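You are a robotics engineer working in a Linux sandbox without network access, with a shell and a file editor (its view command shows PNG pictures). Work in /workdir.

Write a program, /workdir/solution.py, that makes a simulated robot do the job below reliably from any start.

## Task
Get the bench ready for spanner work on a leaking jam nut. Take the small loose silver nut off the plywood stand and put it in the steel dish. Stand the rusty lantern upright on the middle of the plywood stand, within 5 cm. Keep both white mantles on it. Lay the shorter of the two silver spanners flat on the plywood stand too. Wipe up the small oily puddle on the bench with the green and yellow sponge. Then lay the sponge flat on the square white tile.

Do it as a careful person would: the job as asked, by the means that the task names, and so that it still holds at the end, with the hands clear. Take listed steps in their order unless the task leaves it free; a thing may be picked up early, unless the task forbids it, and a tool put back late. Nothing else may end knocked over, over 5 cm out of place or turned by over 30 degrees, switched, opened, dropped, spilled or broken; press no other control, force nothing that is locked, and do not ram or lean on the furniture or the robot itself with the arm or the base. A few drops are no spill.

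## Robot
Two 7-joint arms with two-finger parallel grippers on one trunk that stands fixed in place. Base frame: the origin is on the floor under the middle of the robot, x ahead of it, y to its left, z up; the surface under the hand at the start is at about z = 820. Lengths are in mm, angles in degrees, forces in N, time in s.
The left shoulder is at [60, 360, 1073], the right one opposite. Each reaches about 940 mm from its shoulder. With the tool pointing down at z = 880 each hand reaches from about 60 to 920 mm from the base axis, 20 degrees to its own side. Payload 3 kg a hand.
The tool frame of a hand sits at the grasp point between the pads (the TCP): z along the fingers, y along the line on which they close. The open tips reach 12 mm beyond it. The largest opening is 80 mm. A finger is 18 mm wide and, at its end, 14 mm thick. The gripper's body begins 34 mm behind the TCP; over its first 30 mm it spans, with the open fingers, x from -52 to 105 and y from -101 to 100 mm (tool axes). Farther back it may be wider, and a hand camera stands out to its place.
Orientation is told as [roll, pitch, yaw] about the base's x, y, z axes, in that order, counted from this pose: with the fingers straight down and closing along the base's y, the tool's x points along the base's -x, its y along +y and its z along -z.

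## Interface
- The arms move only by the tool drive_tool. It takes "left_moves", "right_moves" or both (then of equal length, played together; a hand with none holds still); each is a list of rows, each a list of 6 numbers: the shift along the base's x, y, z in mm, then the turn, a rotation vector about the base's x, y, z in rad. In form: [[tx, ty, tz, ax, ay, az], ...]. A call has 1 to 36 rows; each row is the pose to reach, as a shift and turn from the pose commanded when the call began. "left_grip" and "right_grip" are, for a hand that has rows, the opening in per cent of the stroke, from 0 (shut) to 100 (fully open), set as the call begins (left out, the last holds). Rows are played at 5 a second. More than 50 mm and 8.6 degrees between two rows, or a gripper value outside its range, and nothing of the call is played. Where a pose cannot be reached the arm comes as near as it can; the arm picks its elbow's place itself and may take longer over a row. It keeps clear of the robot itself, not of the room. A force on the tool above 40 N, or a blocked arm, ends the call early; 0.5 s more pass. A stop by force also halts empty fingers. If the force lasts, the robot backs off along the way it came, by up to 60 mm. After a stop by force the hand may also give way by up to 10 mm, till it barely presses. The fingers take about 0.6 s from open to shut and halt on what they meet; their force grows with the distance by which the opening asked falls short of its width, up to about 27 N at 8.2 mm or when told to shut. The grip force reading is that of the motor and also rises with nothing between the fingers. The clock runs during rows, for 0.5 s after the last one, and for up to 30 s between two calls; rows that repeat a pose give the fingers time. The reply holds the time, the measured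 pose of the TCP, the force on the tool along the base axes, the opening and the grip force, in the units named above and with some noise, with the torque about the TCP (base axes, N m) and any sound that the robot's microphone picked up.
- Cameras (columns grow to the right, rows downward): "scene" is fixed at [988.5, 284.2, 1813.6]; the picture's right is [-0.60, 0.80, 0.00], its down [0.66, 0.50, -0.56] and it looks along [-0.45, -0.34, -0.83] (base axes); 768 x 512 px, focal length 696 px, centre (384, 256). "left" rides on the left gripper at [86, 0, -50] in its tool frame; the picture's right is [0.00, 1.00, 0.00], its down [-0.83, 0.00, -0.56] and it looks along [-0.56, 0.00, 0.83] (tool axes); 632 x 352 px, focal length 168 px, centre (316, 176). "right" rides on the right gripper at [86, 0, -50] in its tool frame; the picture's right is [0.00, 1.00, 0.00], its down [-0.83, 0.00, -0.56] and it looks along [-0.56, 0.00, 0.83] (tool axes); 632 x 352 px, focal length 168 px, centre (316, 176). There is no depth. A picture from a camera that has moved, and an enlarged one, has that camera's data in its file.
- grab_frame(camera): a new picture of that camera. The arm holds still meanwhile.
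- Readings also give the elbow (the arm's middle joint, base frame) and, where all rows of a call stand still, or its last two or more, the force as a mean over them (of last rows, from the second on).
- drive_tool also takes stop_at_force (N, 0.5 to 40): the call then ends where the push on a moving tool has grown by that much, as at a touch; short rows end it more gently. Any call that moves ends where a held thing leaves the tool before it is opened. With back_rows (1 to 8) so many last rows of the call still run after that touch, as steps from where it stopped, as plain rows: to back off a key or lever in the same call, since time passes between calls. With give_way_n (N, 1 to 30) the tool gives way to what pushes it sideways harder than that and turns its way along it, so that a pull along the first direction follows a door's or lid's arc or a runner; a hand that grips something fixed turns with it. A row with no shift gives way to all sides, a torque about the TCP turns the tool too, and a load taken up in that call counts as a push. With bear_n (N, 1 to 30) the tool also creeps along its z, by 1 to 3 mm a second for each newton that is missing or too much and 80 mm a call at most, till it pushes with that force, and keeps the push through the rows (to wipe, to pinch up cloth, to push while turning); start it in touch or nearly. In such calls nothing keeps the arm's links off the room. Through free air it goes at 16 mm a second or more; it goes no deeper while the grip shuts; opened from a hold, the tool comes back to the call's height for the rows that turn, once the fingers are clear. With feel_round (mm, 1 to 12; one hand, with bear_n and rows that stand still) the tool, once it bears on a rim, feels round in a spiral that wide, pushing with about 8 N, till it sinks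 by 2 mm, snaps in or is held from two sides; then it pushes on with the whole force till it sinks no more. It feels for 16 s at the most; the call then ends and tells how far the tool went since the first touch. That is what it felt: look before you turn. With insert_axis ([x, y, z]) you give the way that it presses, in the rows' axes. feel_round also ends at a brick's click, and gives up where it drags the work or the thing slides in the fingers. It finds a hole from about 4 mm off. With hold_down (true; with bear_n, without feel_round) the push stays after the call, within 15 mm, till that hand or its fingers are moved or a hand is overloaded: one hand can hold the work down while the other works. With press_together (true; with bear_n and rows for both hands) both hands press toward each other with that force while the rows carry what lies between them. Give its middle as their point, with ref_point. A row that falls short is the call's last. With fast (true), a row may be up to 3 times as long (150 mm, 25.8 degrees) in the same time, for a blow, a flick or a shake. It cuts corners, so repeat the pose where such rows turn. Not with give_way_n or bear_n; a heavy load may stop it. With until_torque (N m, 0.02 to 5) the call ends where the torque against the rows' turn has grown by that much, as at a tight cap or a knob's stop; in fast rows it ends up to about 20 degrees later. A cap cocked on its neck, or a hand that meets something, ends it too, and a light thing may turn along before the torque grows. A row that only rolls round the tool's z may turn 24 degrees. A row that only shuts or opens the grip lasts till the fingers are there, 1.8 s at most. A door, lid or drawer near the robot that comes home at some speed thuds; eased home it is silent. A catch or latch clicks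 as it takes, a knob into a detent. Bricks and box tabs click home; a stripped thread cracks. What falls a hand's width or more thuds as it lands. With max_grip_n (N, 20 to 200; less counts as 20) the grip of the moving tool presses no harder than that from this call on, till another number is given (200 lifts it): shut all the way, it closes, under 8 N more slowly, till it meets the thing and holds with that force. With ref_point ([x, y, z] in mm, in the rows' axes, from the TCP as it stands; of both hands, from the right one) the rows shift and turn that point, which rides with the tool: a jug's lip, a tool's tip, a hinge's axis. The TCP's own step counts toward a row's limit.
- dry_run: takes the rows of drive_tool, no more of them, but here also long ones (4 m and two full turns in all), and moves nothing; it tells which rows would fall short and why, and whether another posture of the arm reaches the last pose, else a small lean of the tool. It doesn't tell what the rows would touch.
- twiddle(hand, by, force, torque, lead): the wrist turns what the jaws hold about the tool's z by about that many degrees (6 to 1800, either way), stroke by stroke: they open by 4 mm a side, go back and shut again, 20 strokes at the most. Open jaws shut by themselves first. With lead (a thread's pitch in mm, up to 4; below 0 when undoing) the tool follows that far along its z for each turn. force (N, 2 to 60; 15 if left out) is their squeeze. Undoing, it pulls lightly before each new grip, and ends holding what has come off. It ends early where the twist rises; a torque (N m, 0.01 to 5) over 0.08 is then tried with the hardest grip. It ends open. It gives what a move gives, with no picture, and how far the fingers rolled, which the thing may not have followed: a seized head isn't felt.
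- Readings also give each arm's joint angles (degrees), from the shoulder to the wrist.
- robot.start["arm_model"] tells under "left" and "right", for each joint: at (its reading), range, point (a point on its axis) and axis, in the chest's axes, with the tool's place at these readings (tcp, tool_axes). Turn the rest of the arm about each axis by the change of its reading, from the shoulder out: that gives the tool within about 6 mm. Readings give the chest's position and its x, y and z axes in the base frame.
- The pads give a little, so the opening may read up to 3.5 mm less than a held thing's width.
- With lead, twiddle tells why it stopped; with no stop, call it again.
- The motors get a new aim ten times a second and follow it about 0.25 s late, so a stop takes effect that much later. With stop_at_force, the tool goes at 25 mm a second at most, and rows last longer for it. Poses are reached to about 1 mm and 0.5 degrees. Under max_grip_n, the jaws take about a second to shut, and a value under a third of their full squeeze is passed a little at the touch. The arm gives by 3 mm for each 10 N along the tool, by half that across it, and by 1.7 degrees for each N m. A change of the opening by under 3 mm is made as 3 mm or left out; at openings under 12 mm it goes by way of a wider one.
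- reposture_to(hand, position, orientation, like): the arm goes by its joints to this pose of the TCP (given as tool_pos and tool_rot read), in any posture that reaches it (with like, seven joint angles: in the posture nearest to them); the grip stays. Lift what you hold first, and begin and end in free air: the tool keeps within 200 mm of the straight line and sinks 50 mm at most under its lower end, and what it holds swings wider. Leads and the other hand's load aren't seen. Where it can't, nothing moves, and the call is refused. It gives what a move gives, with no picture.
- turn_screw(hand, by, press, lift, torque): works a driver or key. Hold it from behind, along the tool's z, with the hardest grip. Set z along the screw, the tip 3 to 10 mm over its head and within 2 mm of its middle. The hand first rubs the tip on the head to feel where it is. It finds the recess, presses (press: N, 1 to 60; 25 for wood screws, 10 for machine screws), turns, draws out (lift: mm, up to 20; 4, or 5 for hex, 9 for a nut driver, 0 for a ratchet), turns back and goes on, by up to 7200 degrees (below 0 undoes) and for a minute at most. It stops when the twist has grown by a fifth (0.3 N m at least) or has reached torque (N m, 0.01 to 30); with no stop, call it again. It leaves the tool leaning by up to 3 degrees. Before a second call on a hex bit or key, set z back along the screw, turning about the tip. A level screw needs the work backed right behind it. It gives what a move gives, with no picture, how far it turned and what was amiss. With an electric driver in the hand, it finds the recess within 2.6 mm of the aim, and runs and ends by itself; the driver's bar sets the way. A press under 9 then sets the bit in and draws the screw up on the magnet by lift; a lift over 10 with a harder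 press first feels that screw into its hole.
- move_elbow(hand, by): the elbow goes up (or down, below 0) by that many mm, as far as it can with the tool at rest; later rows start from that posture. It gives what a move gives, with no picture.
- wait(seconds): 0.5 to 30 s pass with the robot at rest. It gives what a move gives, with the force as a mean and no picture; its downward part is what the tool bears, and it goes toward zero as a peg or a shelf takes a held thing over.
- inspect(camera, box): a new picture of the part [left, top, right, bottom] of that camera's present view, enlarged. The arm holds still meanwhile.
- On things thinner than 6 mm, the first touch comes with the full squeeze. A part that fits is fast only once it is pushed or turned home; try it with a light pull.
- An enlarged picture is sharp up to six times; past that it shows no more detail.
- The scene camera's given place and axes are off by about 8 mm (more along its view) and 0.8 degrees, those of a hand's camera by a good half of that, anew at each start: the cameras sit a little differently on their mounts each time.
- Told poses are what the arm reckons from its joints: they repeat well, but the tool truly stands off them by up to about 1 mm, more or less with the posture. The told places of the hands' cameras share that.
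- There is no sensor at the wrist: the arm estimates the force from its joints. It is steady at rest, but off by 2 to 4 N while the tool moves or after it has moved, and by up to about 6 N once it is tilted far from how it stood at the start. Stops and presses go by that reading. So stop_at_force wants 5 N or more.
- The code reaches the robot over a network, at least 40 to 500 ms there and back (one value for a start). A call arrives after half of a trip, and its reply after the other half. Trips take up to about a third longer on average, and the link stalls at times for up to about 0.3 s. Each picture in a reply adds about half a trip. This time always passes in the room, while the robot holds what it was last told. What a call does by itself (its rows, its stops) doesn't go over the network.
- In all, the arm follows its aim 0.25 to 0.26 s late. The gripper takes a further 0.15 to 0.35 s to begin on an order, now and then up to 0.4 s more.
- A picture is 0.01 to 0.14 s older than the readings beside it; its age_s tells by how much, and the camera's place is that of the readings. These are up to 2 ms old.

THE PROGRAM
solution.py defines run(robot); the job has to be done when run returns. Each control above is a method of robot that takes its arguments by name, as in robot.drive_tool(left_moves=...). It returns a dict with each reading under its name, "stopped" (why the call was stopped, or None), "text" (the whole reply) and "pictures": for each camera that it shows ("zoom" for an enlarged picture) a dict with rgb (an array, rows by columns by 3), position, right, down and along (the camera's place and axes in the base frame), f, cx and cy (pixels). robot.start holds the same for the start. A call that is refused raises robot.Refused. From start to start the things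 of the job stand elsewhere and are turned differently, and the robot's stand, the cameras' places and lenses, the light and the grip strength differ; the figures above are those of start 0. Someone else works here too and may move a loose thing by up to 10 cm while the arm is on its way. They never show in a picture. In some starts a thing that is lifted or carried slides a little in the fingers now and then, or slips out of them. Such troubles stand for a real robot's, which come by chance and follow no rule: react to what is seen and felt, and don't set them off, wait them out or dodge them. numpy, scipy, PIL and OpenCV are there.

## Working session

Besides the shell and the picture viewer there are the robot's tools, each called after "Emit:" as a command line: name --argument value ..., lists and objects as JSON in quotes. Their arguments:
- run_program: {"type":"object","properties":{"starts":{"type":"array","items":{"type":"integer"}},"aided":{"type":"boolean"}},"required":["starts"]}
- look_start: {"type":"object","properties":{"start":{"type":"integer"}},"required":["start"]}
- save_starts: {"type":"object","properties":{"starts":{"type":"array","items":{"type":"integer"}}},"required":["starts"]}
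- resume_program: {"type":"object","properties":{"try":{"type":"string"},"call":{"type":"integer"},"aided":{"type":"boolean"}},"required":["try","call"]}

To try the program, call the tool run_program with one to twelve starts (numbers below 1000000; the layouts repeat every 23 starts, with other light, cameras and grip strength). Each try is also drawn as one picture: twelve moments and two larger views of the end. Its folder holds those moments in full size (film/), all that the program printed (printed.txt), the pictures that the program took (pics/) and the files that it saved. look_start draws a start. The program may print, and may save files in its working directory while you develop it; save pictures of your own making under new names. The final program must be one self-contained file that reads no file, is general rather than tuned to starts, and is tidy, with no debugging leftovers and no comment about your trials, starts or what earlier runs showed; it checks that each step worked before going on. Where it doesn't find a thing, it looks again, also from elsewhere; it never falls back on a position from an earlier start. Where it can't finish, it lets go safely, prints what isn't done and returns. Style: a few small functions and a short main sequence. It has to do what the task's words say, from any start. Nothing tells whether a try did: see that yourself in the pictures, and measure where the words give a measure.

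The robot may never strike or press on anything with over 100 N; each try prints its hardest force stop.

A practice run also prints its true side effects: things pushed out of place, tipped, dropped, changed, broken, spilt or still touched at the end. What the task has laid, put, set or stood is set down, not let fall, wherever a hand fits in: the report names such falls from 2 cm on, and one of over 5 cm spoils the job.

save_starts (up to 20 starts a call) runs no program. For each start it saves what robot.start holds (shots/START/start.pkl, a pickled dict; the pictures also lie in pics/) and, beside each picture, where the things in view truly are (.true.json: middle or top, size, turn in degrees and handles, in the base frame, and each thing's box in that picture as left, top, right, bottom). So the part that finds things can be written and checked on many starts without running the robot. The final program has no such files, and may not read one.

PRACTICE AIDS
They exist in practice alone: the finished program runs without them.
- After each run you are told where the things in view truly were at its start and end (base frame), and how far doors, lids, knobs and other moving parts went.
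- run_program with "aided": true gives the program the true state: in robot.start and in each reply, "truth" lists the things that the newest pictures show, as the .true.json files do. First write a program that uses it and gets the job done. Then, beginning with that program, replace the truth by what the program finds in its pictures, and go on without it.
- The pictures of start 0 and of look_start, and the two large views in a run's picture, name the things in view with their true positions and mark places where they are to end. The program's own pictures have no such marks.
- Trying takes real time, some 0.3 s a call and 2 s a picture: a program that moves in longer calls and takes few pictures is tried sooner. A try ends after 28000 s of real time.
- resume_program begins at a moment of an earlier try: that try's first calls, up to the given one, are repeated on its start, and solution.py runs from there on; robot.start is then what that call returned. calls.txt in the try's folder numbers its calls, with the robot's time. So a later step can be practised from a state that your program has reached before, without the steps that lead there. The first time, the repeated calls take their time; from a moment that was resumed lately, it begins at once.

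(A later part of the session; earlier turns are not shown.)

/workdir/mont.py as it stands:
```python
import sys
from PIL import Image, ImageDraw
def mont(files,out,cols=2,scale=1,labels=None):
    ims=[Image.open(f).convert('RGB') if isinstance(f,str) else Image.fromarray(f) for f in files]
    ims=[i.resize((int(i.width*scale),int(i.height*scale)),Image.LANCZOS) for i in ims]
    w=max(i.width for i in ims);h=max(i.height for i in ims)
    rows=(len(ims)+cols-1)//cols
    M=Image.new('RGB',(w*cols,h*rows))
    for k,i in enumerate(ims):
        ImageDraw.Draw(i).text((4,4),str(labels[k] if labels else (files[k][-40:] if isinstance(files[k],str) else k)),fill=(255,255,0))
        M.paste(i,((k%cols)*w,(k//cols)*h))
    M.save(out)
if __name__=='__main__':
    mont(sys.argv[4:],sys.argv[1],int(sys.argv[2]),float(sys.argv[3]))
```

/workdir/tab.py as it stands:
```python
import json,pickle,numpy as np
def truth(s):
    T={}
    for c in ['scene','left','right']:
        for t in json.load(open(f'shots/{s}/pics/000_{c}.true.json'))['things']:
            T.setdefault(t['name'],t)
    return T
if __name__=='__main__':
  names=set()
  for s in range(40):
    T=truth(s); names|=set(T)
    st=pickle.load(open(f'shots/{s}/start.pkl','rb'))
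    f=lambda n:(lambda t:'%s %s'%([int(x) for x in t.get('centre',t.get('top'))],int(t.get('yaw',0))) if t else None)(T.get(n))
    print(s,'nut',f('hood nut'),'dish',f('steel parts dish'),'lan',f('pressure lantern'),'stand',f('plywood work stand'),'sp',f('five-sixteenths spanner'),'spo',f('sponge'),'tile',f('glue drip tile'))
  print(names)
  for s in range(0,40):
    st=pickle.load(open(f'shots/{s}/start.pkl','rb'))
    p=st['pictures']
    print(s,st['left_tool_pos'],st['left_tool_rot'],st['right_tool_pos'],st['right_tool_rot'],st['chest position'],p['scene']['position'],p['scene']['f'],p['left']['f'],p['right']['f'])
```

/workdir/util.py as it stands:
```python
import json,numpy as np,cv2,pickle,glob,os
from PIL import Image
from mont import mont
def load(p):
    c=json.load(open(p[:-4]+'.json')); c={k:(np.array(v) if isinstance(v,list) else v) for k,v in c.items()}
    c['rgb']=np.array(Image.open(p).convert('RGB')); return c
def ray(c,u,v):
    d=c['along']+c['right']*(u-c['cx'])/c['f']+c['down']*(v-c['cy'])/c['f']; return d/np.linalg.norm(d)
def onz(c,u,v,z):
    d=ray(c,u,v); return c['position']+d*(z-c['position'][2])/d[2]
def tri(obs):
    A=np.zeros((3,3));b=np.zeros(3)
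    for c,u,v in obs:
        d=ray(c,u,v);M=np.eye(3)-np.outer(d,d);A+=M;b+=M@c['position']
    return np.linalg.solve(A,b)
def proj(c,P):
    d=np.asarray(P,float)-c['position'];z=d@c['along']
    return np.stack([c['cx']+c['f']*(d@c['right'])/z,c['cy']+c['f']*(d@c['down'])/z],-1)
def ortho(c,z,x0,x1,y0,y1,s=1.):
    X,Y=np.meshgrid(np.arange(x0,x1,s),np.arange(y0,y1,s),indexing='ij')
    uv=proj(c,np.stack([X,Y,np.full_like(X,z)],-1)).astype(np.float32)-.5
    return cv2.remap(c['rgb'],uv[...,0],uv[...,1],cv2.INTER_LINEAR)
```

```bash
cd /workdir; python3 -c "
from util import *
ims=[]
for s in (46,47,48,49):
    D=pickle.load(open(f'runs/006_start{s}/data.pkl','rb'))
    T=D['puddle'][1]; P=lambda n:np.array(T[n].get('centre',T[n].get('top')),float)
    lan=P('pressure lantern')+[10,0,0]
    def o(k,p,z,h): return cv2.resize(ortho(D[k][0],z,p[0]-h,p[0]+h,p[1]-h,p[1]+h,h/110),(220,220))
    ims+=[o('Lz',lan,1065,130),o('lan',lan,1065,100),o('hood nut',P('hood nut'),890,40),o('steel parts dish',P('steel parts dish'),862,110),o('five-sixteenths spanner',P('five-sixteenths spanner'),824,90),o('sponge',P('sponge'),852,80),o('glue drip tile',P('glue drip tile'),826,90),o('puddle',lan+[20,-175,0],820,80)]
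    print({k:round(v[0]['f']) for k,v in D.items()})
mont(ims,'view/a.png',8,1)
ims=[]
for s in (47,49):
    D=pickle.load(open(f'runs/006_start{s}/data.pkl','rb'))
    ims+=[ortho(D[k][0],820,200,1100,-600,450,2) for k in ('R','Rnear','Rfar')]
mont(ims,'view/b.png',3,1)
"
```

```text
{'L': 168, 'Lz': 324, 'R': 168, 'Rnear': 283, 'Rfar': 420, 'Rstand': 822, 'lanb': 168, 'lan': 304, 'hood nut': 604, 'steel parts dish': 297, 'five-sixteenths spanner': 269, 'sponge': 278, 'glue drip tile': 392, 'puddle': 348}
{'L': 168, 'Lz': 324, 'R': 168, 'Rnear': 283, 'Rfar': 420, 'Rstand': 824, 'lanb': 168, 'lan': 301, 'hood nut': 789, 'steel parts dish': 302, 'five-sixteenths spanner': 269, 'sponge': 278, 'glue drip tile': 395, 'puddle': 346}
{'L': 168, 'Lz': 324, 'R': 168, 'Rnear': 282, 'Rfar': 420, 'Rstand': 824, 'lanb': 168, 'lan': 305, 'hood nut': 528, 'steel parts dish': 300, 'five-sixteenths spanner': 269, 'sponge': 274, 'glue drip tile': 377, 'puddle': 348}
{'L': 168, 'Lz': 325, 'R': 168, 'Rnear': 282, 'Rfar': 418, 'Rstand': 893, 'lanb': 168, 'lan': 303, 'hood nut': 432, 'steel parts dish': 308, 'five-sixteenths spanner': 272, 'sponge': 274, 'glue drip tile': 392, 'puddle': 352}
```

View /workdir/view/a.png

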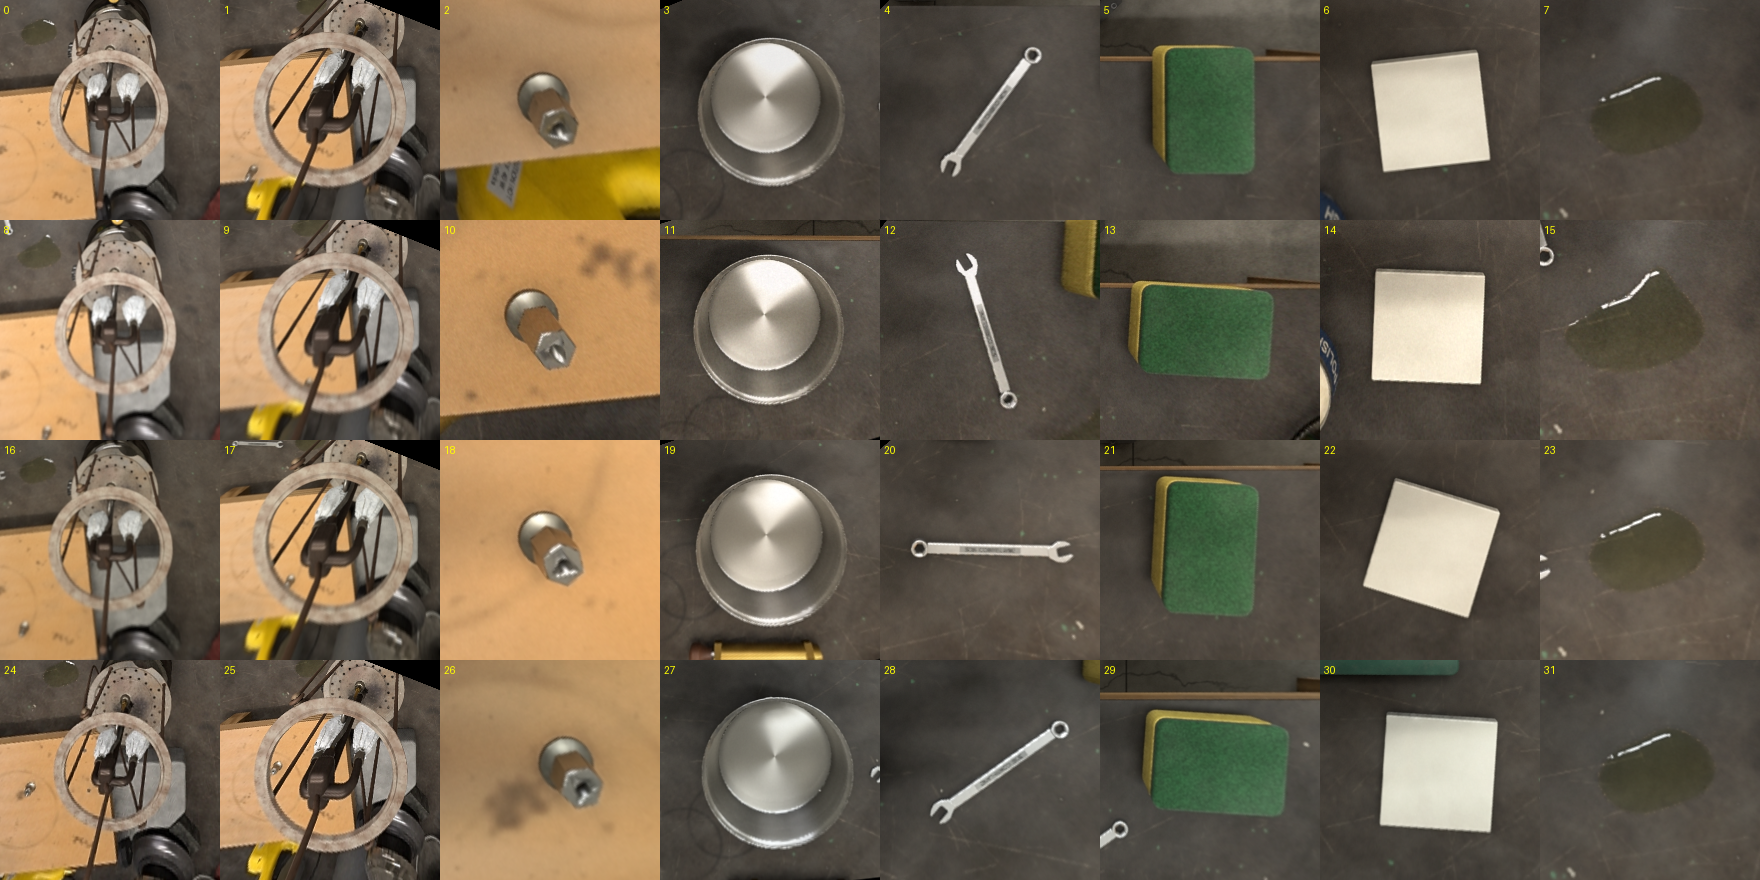

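View /workdir/view/b.png

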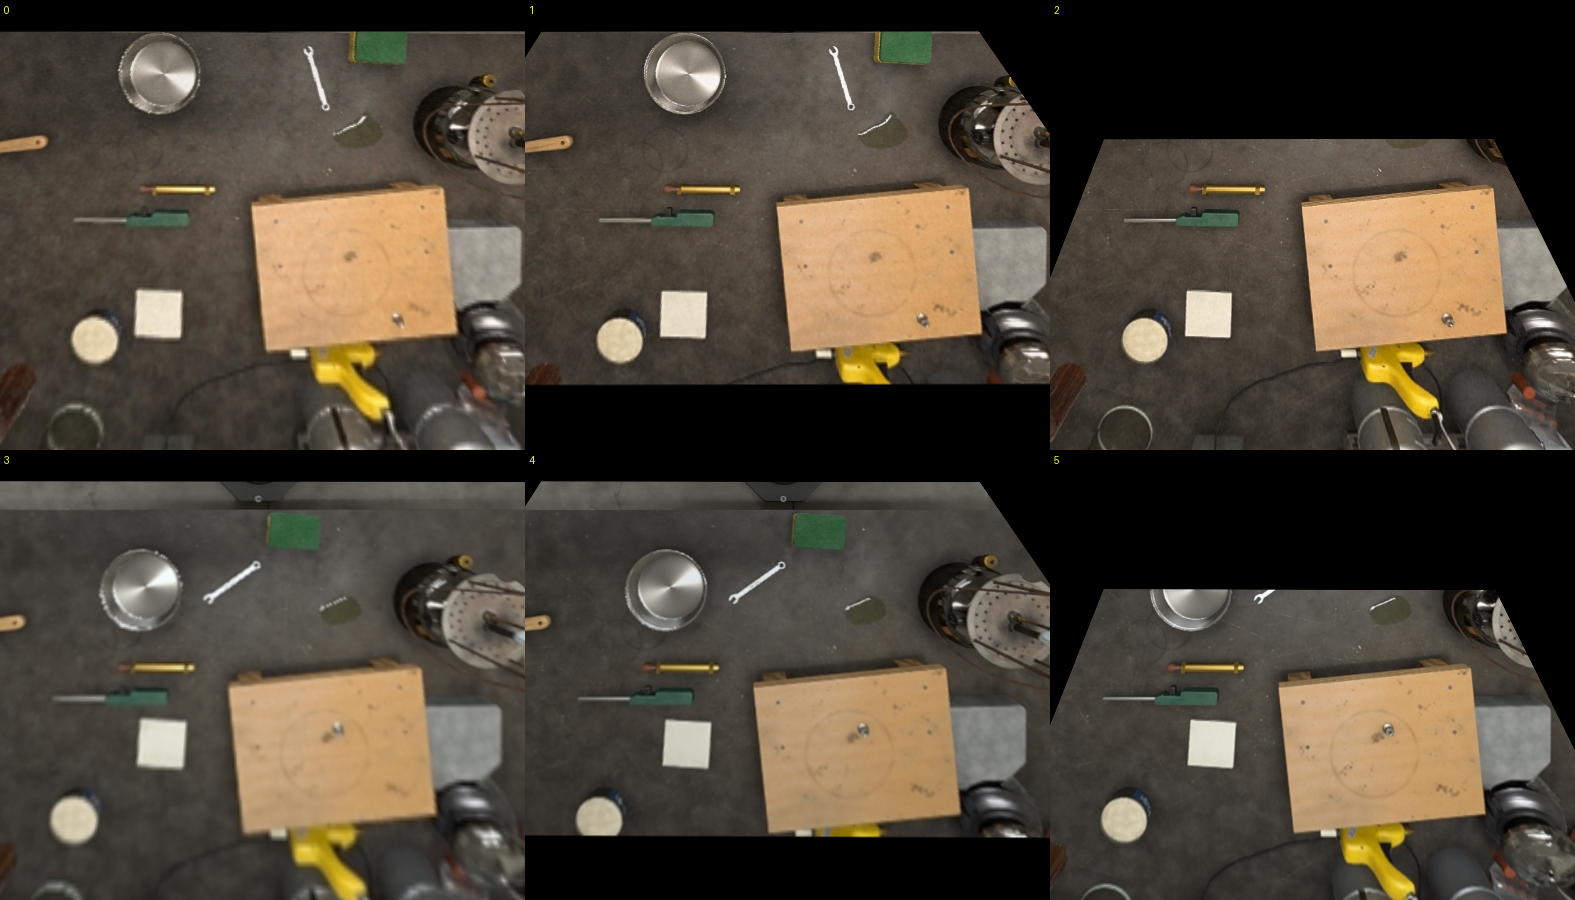

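```bash
cd /workdir; python3 -c "
from util import *
ims=[]
for s in range(12):
    for c in ('left','right'):
        ims.append(load(f'shots/{s}/pics/000_{c}.png')['rgb'][205:305,150:482])
mont(ims,'view/a.png',4,1.3)
c=load('runs/003_start15/pics/018_zoom.png'); print({k:v for k,v in c.items() if k!='rgb'})
mont([c['rgb'][190:352,60:570]],'view/b.png',1,3)
"
```

```text
{'position': array([ 413.8, -145.9, 1072.3]), 'right': array([-9.659e-01,  2.589e-01,  8.000e-04]), 'down': array([0.0934, 0.3456, 0.9337]), 'along': array([ 0.2415,  0.9019, -0.3581]), 'f': 295.9, 'cx': 303.7, 'cy': 126.7, 'age_s': 0.124}
```

View /workdir/view/a.png

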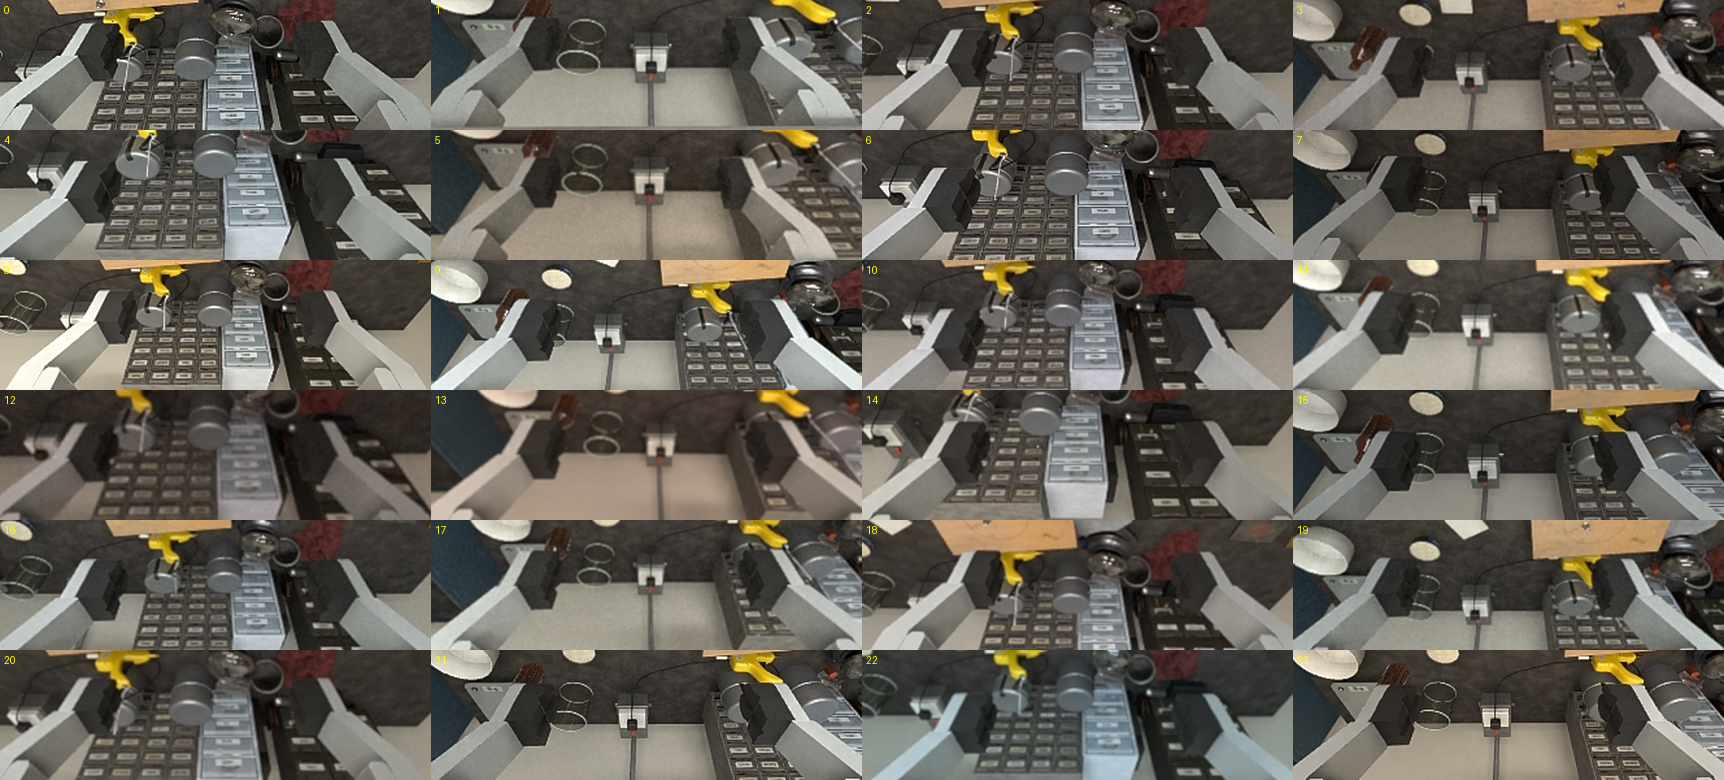

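View /workdir/view/b.png

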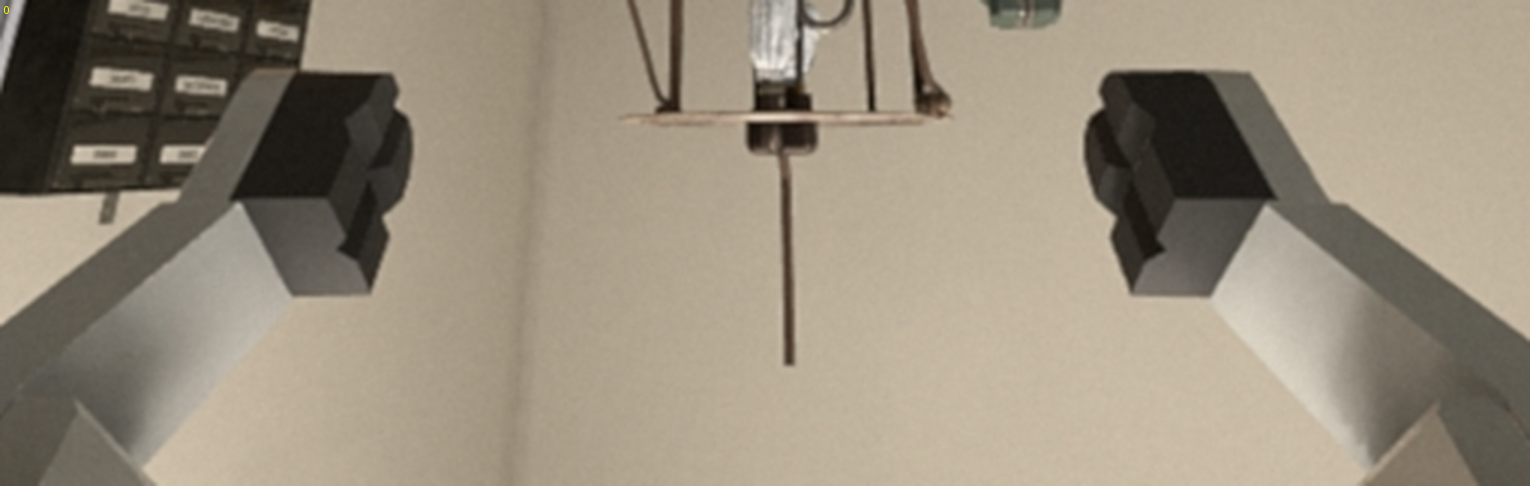

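```bash
cd /workdir; cat > cal.py <<'E'
from util import *
from scipy.spatial.transform import Rotation as Rot
from scipy.ndimage import map_coordinates
CAM=np.array([86,0,-50.]); 
def tool_of(c):
    # tool axes from camera axes
    C=np.stack([c['right'],c['down'],c['along']],1); s,k=np.sin(np.radians(34.2)),np.cos(np.radians(34.2))
    Ct=np.array([[0,-k,-s],[1,0,0],[0,-s,k]]); R=C@Ct.T
    return c['position']-R@CAM,R
def mount(c,SEAM):
    pos,R=tool_of(c)
    g=np.log(cv2.GaussianBlur(c['rgb'].mean(2),(0,0),0.8)+10)
    t=np.linspace(0.08,0.92,10)[:,None]; line=np.vstack([SEAM[0]+t*(SEAM[1]-SEAM[0]),SEAM[1]+t*(SEAM[2]-SEAM[1])])
    best=np.zeros(3)
    for span,step in ((10,1.),(1,.2)):
        a=np.arange(-span,span+.01,step); E=best+np.stack(np.meshgrid(a,a,a),-1).reshape(-1,3); sc=0
        for side in (-1,1):
            for off,w in ((1.,1),(-1.,-1)):
                P=(line+[0,off,0])*[1,side,1]; uv=proj(c,pos+(P[None]-E[:,None])@R.T)-.5
                sc=sc+w*map_coordinates(g,[uv[...,1],uv[...,0]],order=1)
        sc=np.sqrt(np.clip(sc,0,None)).mean(1); best=E[sc.argmax()]
    return best,sc.max()
if __name__=='__main__':
    c=load('runs/003_start15/pics/018_zoom.png'); pos,R=tool_of(c)
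    for u,v,x in [(297,72,9),(236,200,9),(293,295,-9),(1207,72,9),(1272,200,9),(1212,295,-9)]:
        d=R.T@ray(c,60+u/3,190+v/3); print((CAM+d*(x-CAM[0])/d[0]).round(1))
    SEAM=np.array([[9,48.5,12],[9,48.5,-6],[-9,48.5,-6]])
    E=np.array([np.r_[mount(load(f'shots/{s}/pics/000_{k}.png'),SEAM)] for s in range(40) for k in ('left','right')])
    print(E.mean(0),E.std(0),E.min(0),E.max(0),np.linalg.norm(E[:,:3]-E[:,:3].mean(0),axis=1).round(1))
E
python3 cal.py
```

```text
[  9.  -46.7  13.2]
[  9.  -46.4  -1.7]
[ -9.  -46.3  -1.3]
[ 9.  51.2 13.2]
[ 9.  50.7 -1.7]
[-9.  50.8 -1.3]
[-0.7725      0.0375     -0.67        1.27636509] [3.77541306 2.64671376 4.64866648 0.05883892] [ -9.8         -6.         -11.           1.00721993] [7.2        6.2        9.         1.37962207] [ 5.6  9.1  2.2  5.6  7.3 12.5  8.5  3.4  7.6  5.   6.9  7.5  4.9  6.5
  6.   3.6  4.6  4.   5.6  2.6  5.7  6.7  5.4  3.8 12.1  6.   1.9  3.3
  3.3  7.1  2.6  4.5 11.2  4.5 11.7 13.1  9.3  3.7  4.5  4.3  8.   2.1
  5.7  8.8  8.4  1.5  4.4  8.3  4.5  5.5  4.5  6.   8.2  7.6  7.3  7.8
  2.9  1.2  5.9  3.5 12.   3.   4.   3.3  4.5  3.1 11.5 10.8 10.5  4.6
  6.   1.2  3.5  6.9  6.8  4.2  3.7  3.   9.2  1.6]
```

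```bash
cd /workdir; cat > t1.py <<'E'
from cal import *
SEAM=np.array([[9,48.7,12],[9,48.7,-3],[-9,48.7,-3]])
E=[];ims=[]
for s in range(40):
  for k in ('left','right'):
    c=load(f'shots/{s}/pics/000_{k}.png'); e,sc=mount(c,SEAM); E.append(np.r_[e,sc]); pos,R=tool_of(c)
    if s<8:
        im=cv2.resize(c['rgb'][205:305,190:442],None,fx=3,fy=3,interpolation=cv2.INTER_CUBIC)
        for side in(-1,1):
            for u,v in proj(c,pos+(SEAM*[1,side,1]-e)@R.T): cv2.circle(im,(int((u-190)*3),int((v-205)*3)),3,(255,0,0),-1)
        ims.append(np.hstack([im[:,:200],im[:,-200:]]))
E=np.array(E);print(E.mean(0),E.std(0),E.min(0),E.max(0)); print(np.corrcoef(E[:,:3].T))
mont(ims,'view/a.png',4,1)
E
python3 t1.py
```

```text
[-0.2075     -0.04        1.89        1.36178496] [3.71152849 2.79470929 4.67866434 0.07168617] [ -6.8         -9.4        -10.4          1.02118434] [ 7.4        6.2       10.2        1.4478952]
[[ 1.          0.00633397 -0.47920109]
 [ 0.00633397  1.         -0.09081101]
 [-0.47920109 -0.09081101  1.        ]]
```

View /workdir/view/a.png

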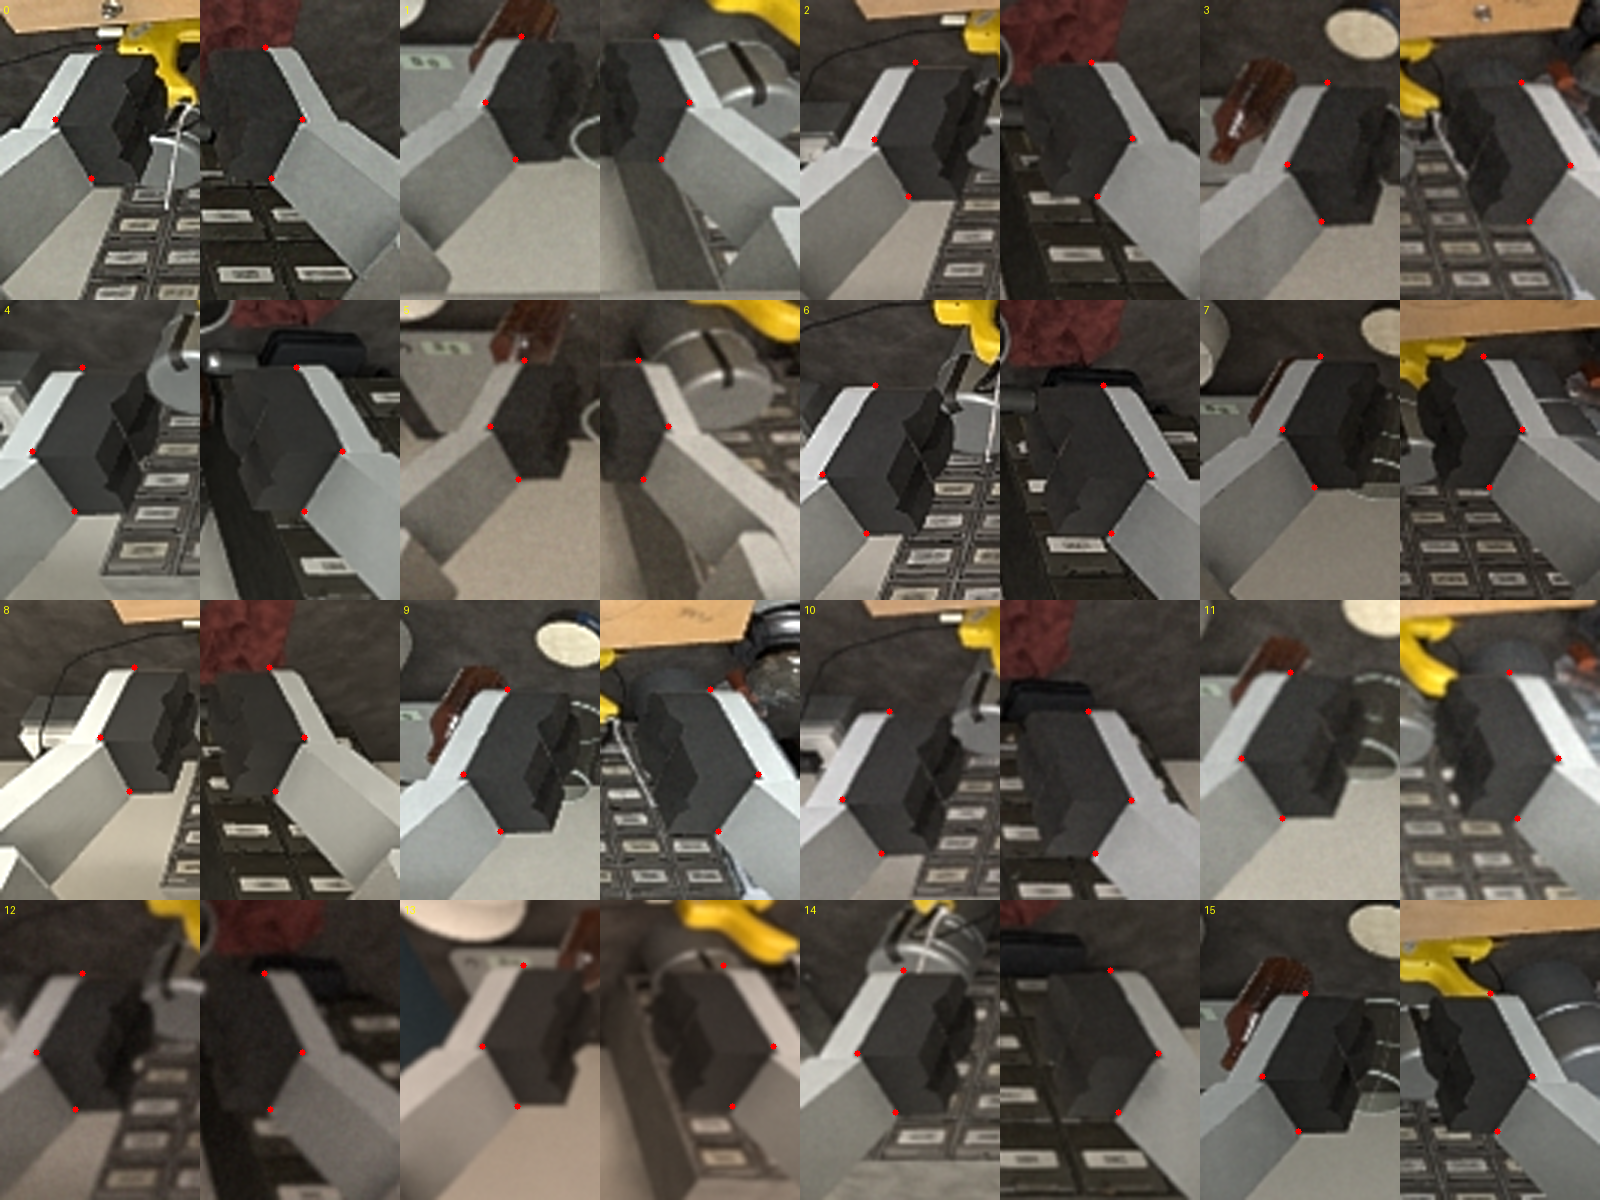

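```bash
cd /workdir; cat > t2.py <<'E'
from cal import *
from tab import truth
SEAM=np.array([[9,48.7,10],[9,48.7,-5],[-9,48.7,-5]])
S={}
for s in range(40):
  T=truth(s); P=lambda n:np.array(T[n].get('centre',T[n].get('top')),float); o=P('plywood work stand')-[700,81,885]
  for k in ('left','right'):
    c=load(f'shots/{s}/pics/000_{k}.png'); e,sc=mount(c,SEAM); pos,R=tool_of(c); c['position']=c['position']+R@e
    img=cv2.blur(c['rgb'].astype(np.float32),(3,3))
    def col(p):
        u,v=proj(c,p)
        return img[int(v),int(u)] if 2<u<630 and 2<v<350 else None
    w=np.mean([col(pos+R@np.array([x,sd*y,z])) for sd in(-1,1) for x,y,z in[(9,51.5,0),(9,51.5,4),(0,52,-8),(4,52,-8)]],0)
    S.setdefault('white',[]).append(np.r_[np.log(w[[0,2]]/w[1]),w[1]/100])
    pts={'stand':P('plywood work stand')+[-60,-60,0],'sponge':P('sponge')+[0,0,16],'tile':P('glue drip tile'),'lighter':o+[640,-270,838],'tin':o+[870,-400,844],'puddle':o+[474,127,820],'bench':o+[535,110,820],'bench2':o+[500,-420,820],'dish':P('steel parts dish')+[0,20,-7],'pump':o+[580,-230,836]}
    if k=='left': pts={'stand':pts['stand'],'puddle':pts['puddle'],'bench':pts['bench'],'ring':o+[450,236,1062],'foam':o+[690,340,860]}
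    for n,p in pts.items():
        v=col(p)
        if v is not None and proj(c,p)[1]<215: S.setdefault(n,[]).append(np.r_[np.log(v[[0,2]]/v[1])-np.log(w[[0,2]]/w[1]),v[1]/100])
np.set_printoptions(precision=2,suppress=True)
for n,v in S.items(): v=np.array(v); print(n,len(v),'r',np.percentile(v[:,0],[0,10,50,90,100]),'b',np.percentile(v[:,1],[0,10,50,90,100]),'G',np.percentile(v[:,2],[0,50,100]))
# ring geometry
from scipy.optimize import least_squares
for s in (46,47,48,49):
    D=pickle.load(open(f'runs/006_start{s}/data.pkl','rb')); T=D['puddle'][1]; lan=np.array(T['pressure lantern']['centre'])+[10,0,0]
    e,_=mount(D['L'][0],SEAM); out=[]
    for k in ('Lz','lan'):
        c=dict(D[k][0]); pos,R=tool_of(c); c['position']=c['position']+R@e; g=cv2.GaussianBlur(c['rgb'].mean(2),(0,0),1)
        a=np.linspace(0,2*np.pi,90,endpoint=False); r=np.arange(50,85,.25)
        best=[]
        for z in np.arange(1052,1076,1.):
            Pp=np.stack([lan[0]+np.outer(r,np.cos(a)),lan[1]+np.outer(r,np.sin(a)),np.full((len(r),90),z)],-1); uv=proj(c,Pp)-.5
            I=map_coordinates(g,[uv[...,1],uv[...,0]],order=1); d=np.gradient(I,axis=0); d=np.clip(np.abs(d),0,4).mean(1); m=r>63
            best.append((round(d[m].max(),2),z,r[m][d[m].argmax()],r[~m][d[~m].argmax()]))
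        out.append([float(x) for x in max(best)])
    print(s,e,out)
E
python3 t2.py
```

```text
white 80 r [-0.1  -0.03  0.    0.04  0.08] b [-0.09 -0.07 -0.04 -0.01  0.01] G [0.86 1.53 1.96]
stand 80 r [0.09 0.2  0.21 0.22 0.23] b [-0.25 -0.24 -0.23 -0.21 -0.2 ] G [1.28 1.77 2.32]
puddle 80 r [0.01 0.04 0.06 0.08 0.12] b [-0.36 -0.32 -0.29 -0.22 -0.01] G [0.43 0.66 1.47]
bench 80 r [0.07 0.08 0.09 0.11 0.13] b [-0.12 -0.1  -0.08 -0.06 -0.05] G [0.56 0.83 1.28]
ring 33 r [0.06 0.08 0.09 0.1  0.11] b [-0.11 -0.09 -0.07 -0.06 -0.04] G [1.07 1.46 1.88]
foam 40 r [-0.01  0.    0.01  0.03  0.19] b [-0.15 -0.02  0.    0.01  0.02] G [0.62 1.43 1.9 ]
tile 40 r [-0.    0.02  0.03  0.03  0.04] b [-0.06 -0.06 -0.05 -0.03 -0.01] G [1.75 2.27 2.55]
lighter 40 r [-0.39 -0.36 -0.34 -0.31 -0.25] b [-0.18 -0.17 -0.15 -0.13 -0.1 ] G [0.72 0.96 1.2 ]
tin 23 r [0.06 0.07 0.07 0.07 0.08] b [-0.15 -0.14 -0.13 -0.13 -0.11] G [1.8 2.  2.3]
bench2 40 r [0.01 0.07 0.09 0.1  0.11] b [-0.11 -0.09 -0.08 -0.05  0.  ] G [0.48 0.63 1.5 ]
pump 40 r [-0.02  0.1   0.17  0.2   0.24] b [-0.82 -0.69 -0.55 -0.47 -0.3 ] G [0.42 1.57 2.06]
sponge 20 r [-0.55 -0.55 -0.53 -0.48 -0.45] b [-0.45 -0.43 -0.41 -0.38 -0.35] G [0.75 1.02 1.27]
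dish 35 r [-0.08 -0.    0.03  0.04  0.05] b [-0.06 -0.05 -0.02  0.04  0.08] G [1.18 1.66 2.55]
46 [ 1.6  1.4 -3.2] [[2.37, 1065.0, 71.25, 57.5], [2.7, 1063.0, 71.0, 57.0]]
47 [ 0.2 -4.   2.2] [[2.3, 1067.0, 71.25, 57.25], [2.64, 1064.0, 71.25, 57.5]]
48 [ 1.4 -4.2  7.6] [[1.63, 1052.0, 70.75, 56.5], [2.41, 1060.0, 64.5, 63.0]]
49 [ 5.  -1.8 -5. ] [[1.97, 1064.0, 71.25, 56.25], [2.82, 1063.0, 71.75, 57.0]]
```

```bash
cd /workdir; cat > t3.py <<'E'
from cal import *
SEAM=np.array([[9,48.7,10],[9,48.7,-5],[-9,48.7,-5]])
from scipy.optimize import minimize
for s in (46,47,48,49):
    D=pickle.load(open(f'runs/006_start{s}/data.pkl','rb')); T=D['puddle'][1]; lan=np.array(T['pressure lantern']['centre'])+[10,0,0]
    e,sc=mount(D['L'][0],SEAM); print(s,e,sc,mount(load(f'runs/006_start{s}/pics/000_left.png'),SEAM))
    for k in ('Lz','lan'):
        c=dict(D[k][0]); pos,R=tool_of(c); c['position']=c['position']+R@e; g=cv2.GaussianBlur(c['rgb'].mean(2),(0,0),1)
        a=np.linspace(0,2*np.pi,90,endpoint=False)
        def f(p):
            t=0
            for r in (57,71.2):
                I=[]
                for dr in(-1,1):
                    uv=proj(c,np.stack([p[0]+(r+dr)*np.cos(a),p[1]+(r+dr)*np.sin(a),p[2]+0*a],-1))-.5; I.append(map_coordinates(g,[uv[:,1],uv[:,0]],order=1))
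                t+=np.sqrt(np.abs(I[0]-I[1])).mean()
            return -t
        b=min((minimize(f,[lan[0]+dx,lan[1]+dy,1063+dz],method='Nelder-Mead',options=dict(initial_simplex=np.array([lan[0]+dx,lan[1]+dy,1063+dz])+np.vstack([[0,0,0],2*np.eye(3)]))) for dx in(-3,3) for dy in(-3,3) for dz in (-3,3)),key=lambda r:r.fun)
        print('   ',k,(b.x-[lan[0],lan[1],1063]).round(1),round(b.fun,1))
E
python3 t3.py
```

```text
46 [ 1.6  1.4 -3.2] 1.3491192832854597 (array([ 1.6,  1.4, -3.2]), np.float64(1.388297192843872))
    Lz [-0.5 -0.6  1.4] -9.7
    lan [-0.1  0.4  0.3] -10.6
47 [ 0.2 -4.   2.2] 1.2448290683172374 (array([ 0.2, -4.2,  2.2]), np.float64(1.2847531528754796))
    Lz [0.8 1.5 2.2] -9.2
    lan [0.1 1.2 0.4] -10.3
48 [ 1.4 -4.2  7.6] 1.0741637478113812 (array([ 1.6, -4.4,  7.6]), np.float64(1.1206493099599106))
    Lz [-8.6 -3.8  1.7] -8.8
    lan [-8.8 -1.9 -2.3] -11.0
49 [ 5.  -1.8 -5. ] 1.3368345642926838 (array([ 4.8, -1.8, -5. ]), np.float64(1.4138097535502392))
    Lz [ 1.   0.7 -0.5] -7.9
    lan [ 0.1 -0.2 -0.4] -10.7
```

```bash
cd /workdir; sed -i 's/((10,1.),(1,.2))/((19.5,1.5),(1.5,.25))/' cal.py; python3 t3.py | sed -n 7,9p; python3 -c "
from cal import *
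import time
SEAM=np.array([[9,48.7,10],[9,48.7,-5],[-9,48.7,-5]]);t=time.time()
E=np.array([np.r_[mount(load(f'shots/{s}/pics/000_{k}.png'),SEAM)] for s in range(40) for k in ('left','right')])
print(time.time()-t,E.mean(0),E.std(0),E.min(0),E.max(0),np.sort(E[:,3])[:8])"
```

```text
48 [-5.25  0.5  11.  ] 1.3082254018554909 (array([-5.25,  0.5 , 11.  ]), np.float64(1.3526066505350316))
    Lz [-0.6 -0.5  0.1] -8.8
    lan [-0.3 -0.2 -0.6] -11.0
51.302122592926025 [-0.61875     0.04375     0.075       1.37115946] [3.80357049 2.55678479 5.02826387 0.04319504] [-10.5         -4.5        -12.5          1.26317455] [ 7.5         6.25       12.75        1.44574849] [1.26317455 1.26319709 1.27756938 1.27831125 1.29220935 1.29299322
 1.29936045 1.30302953]
```

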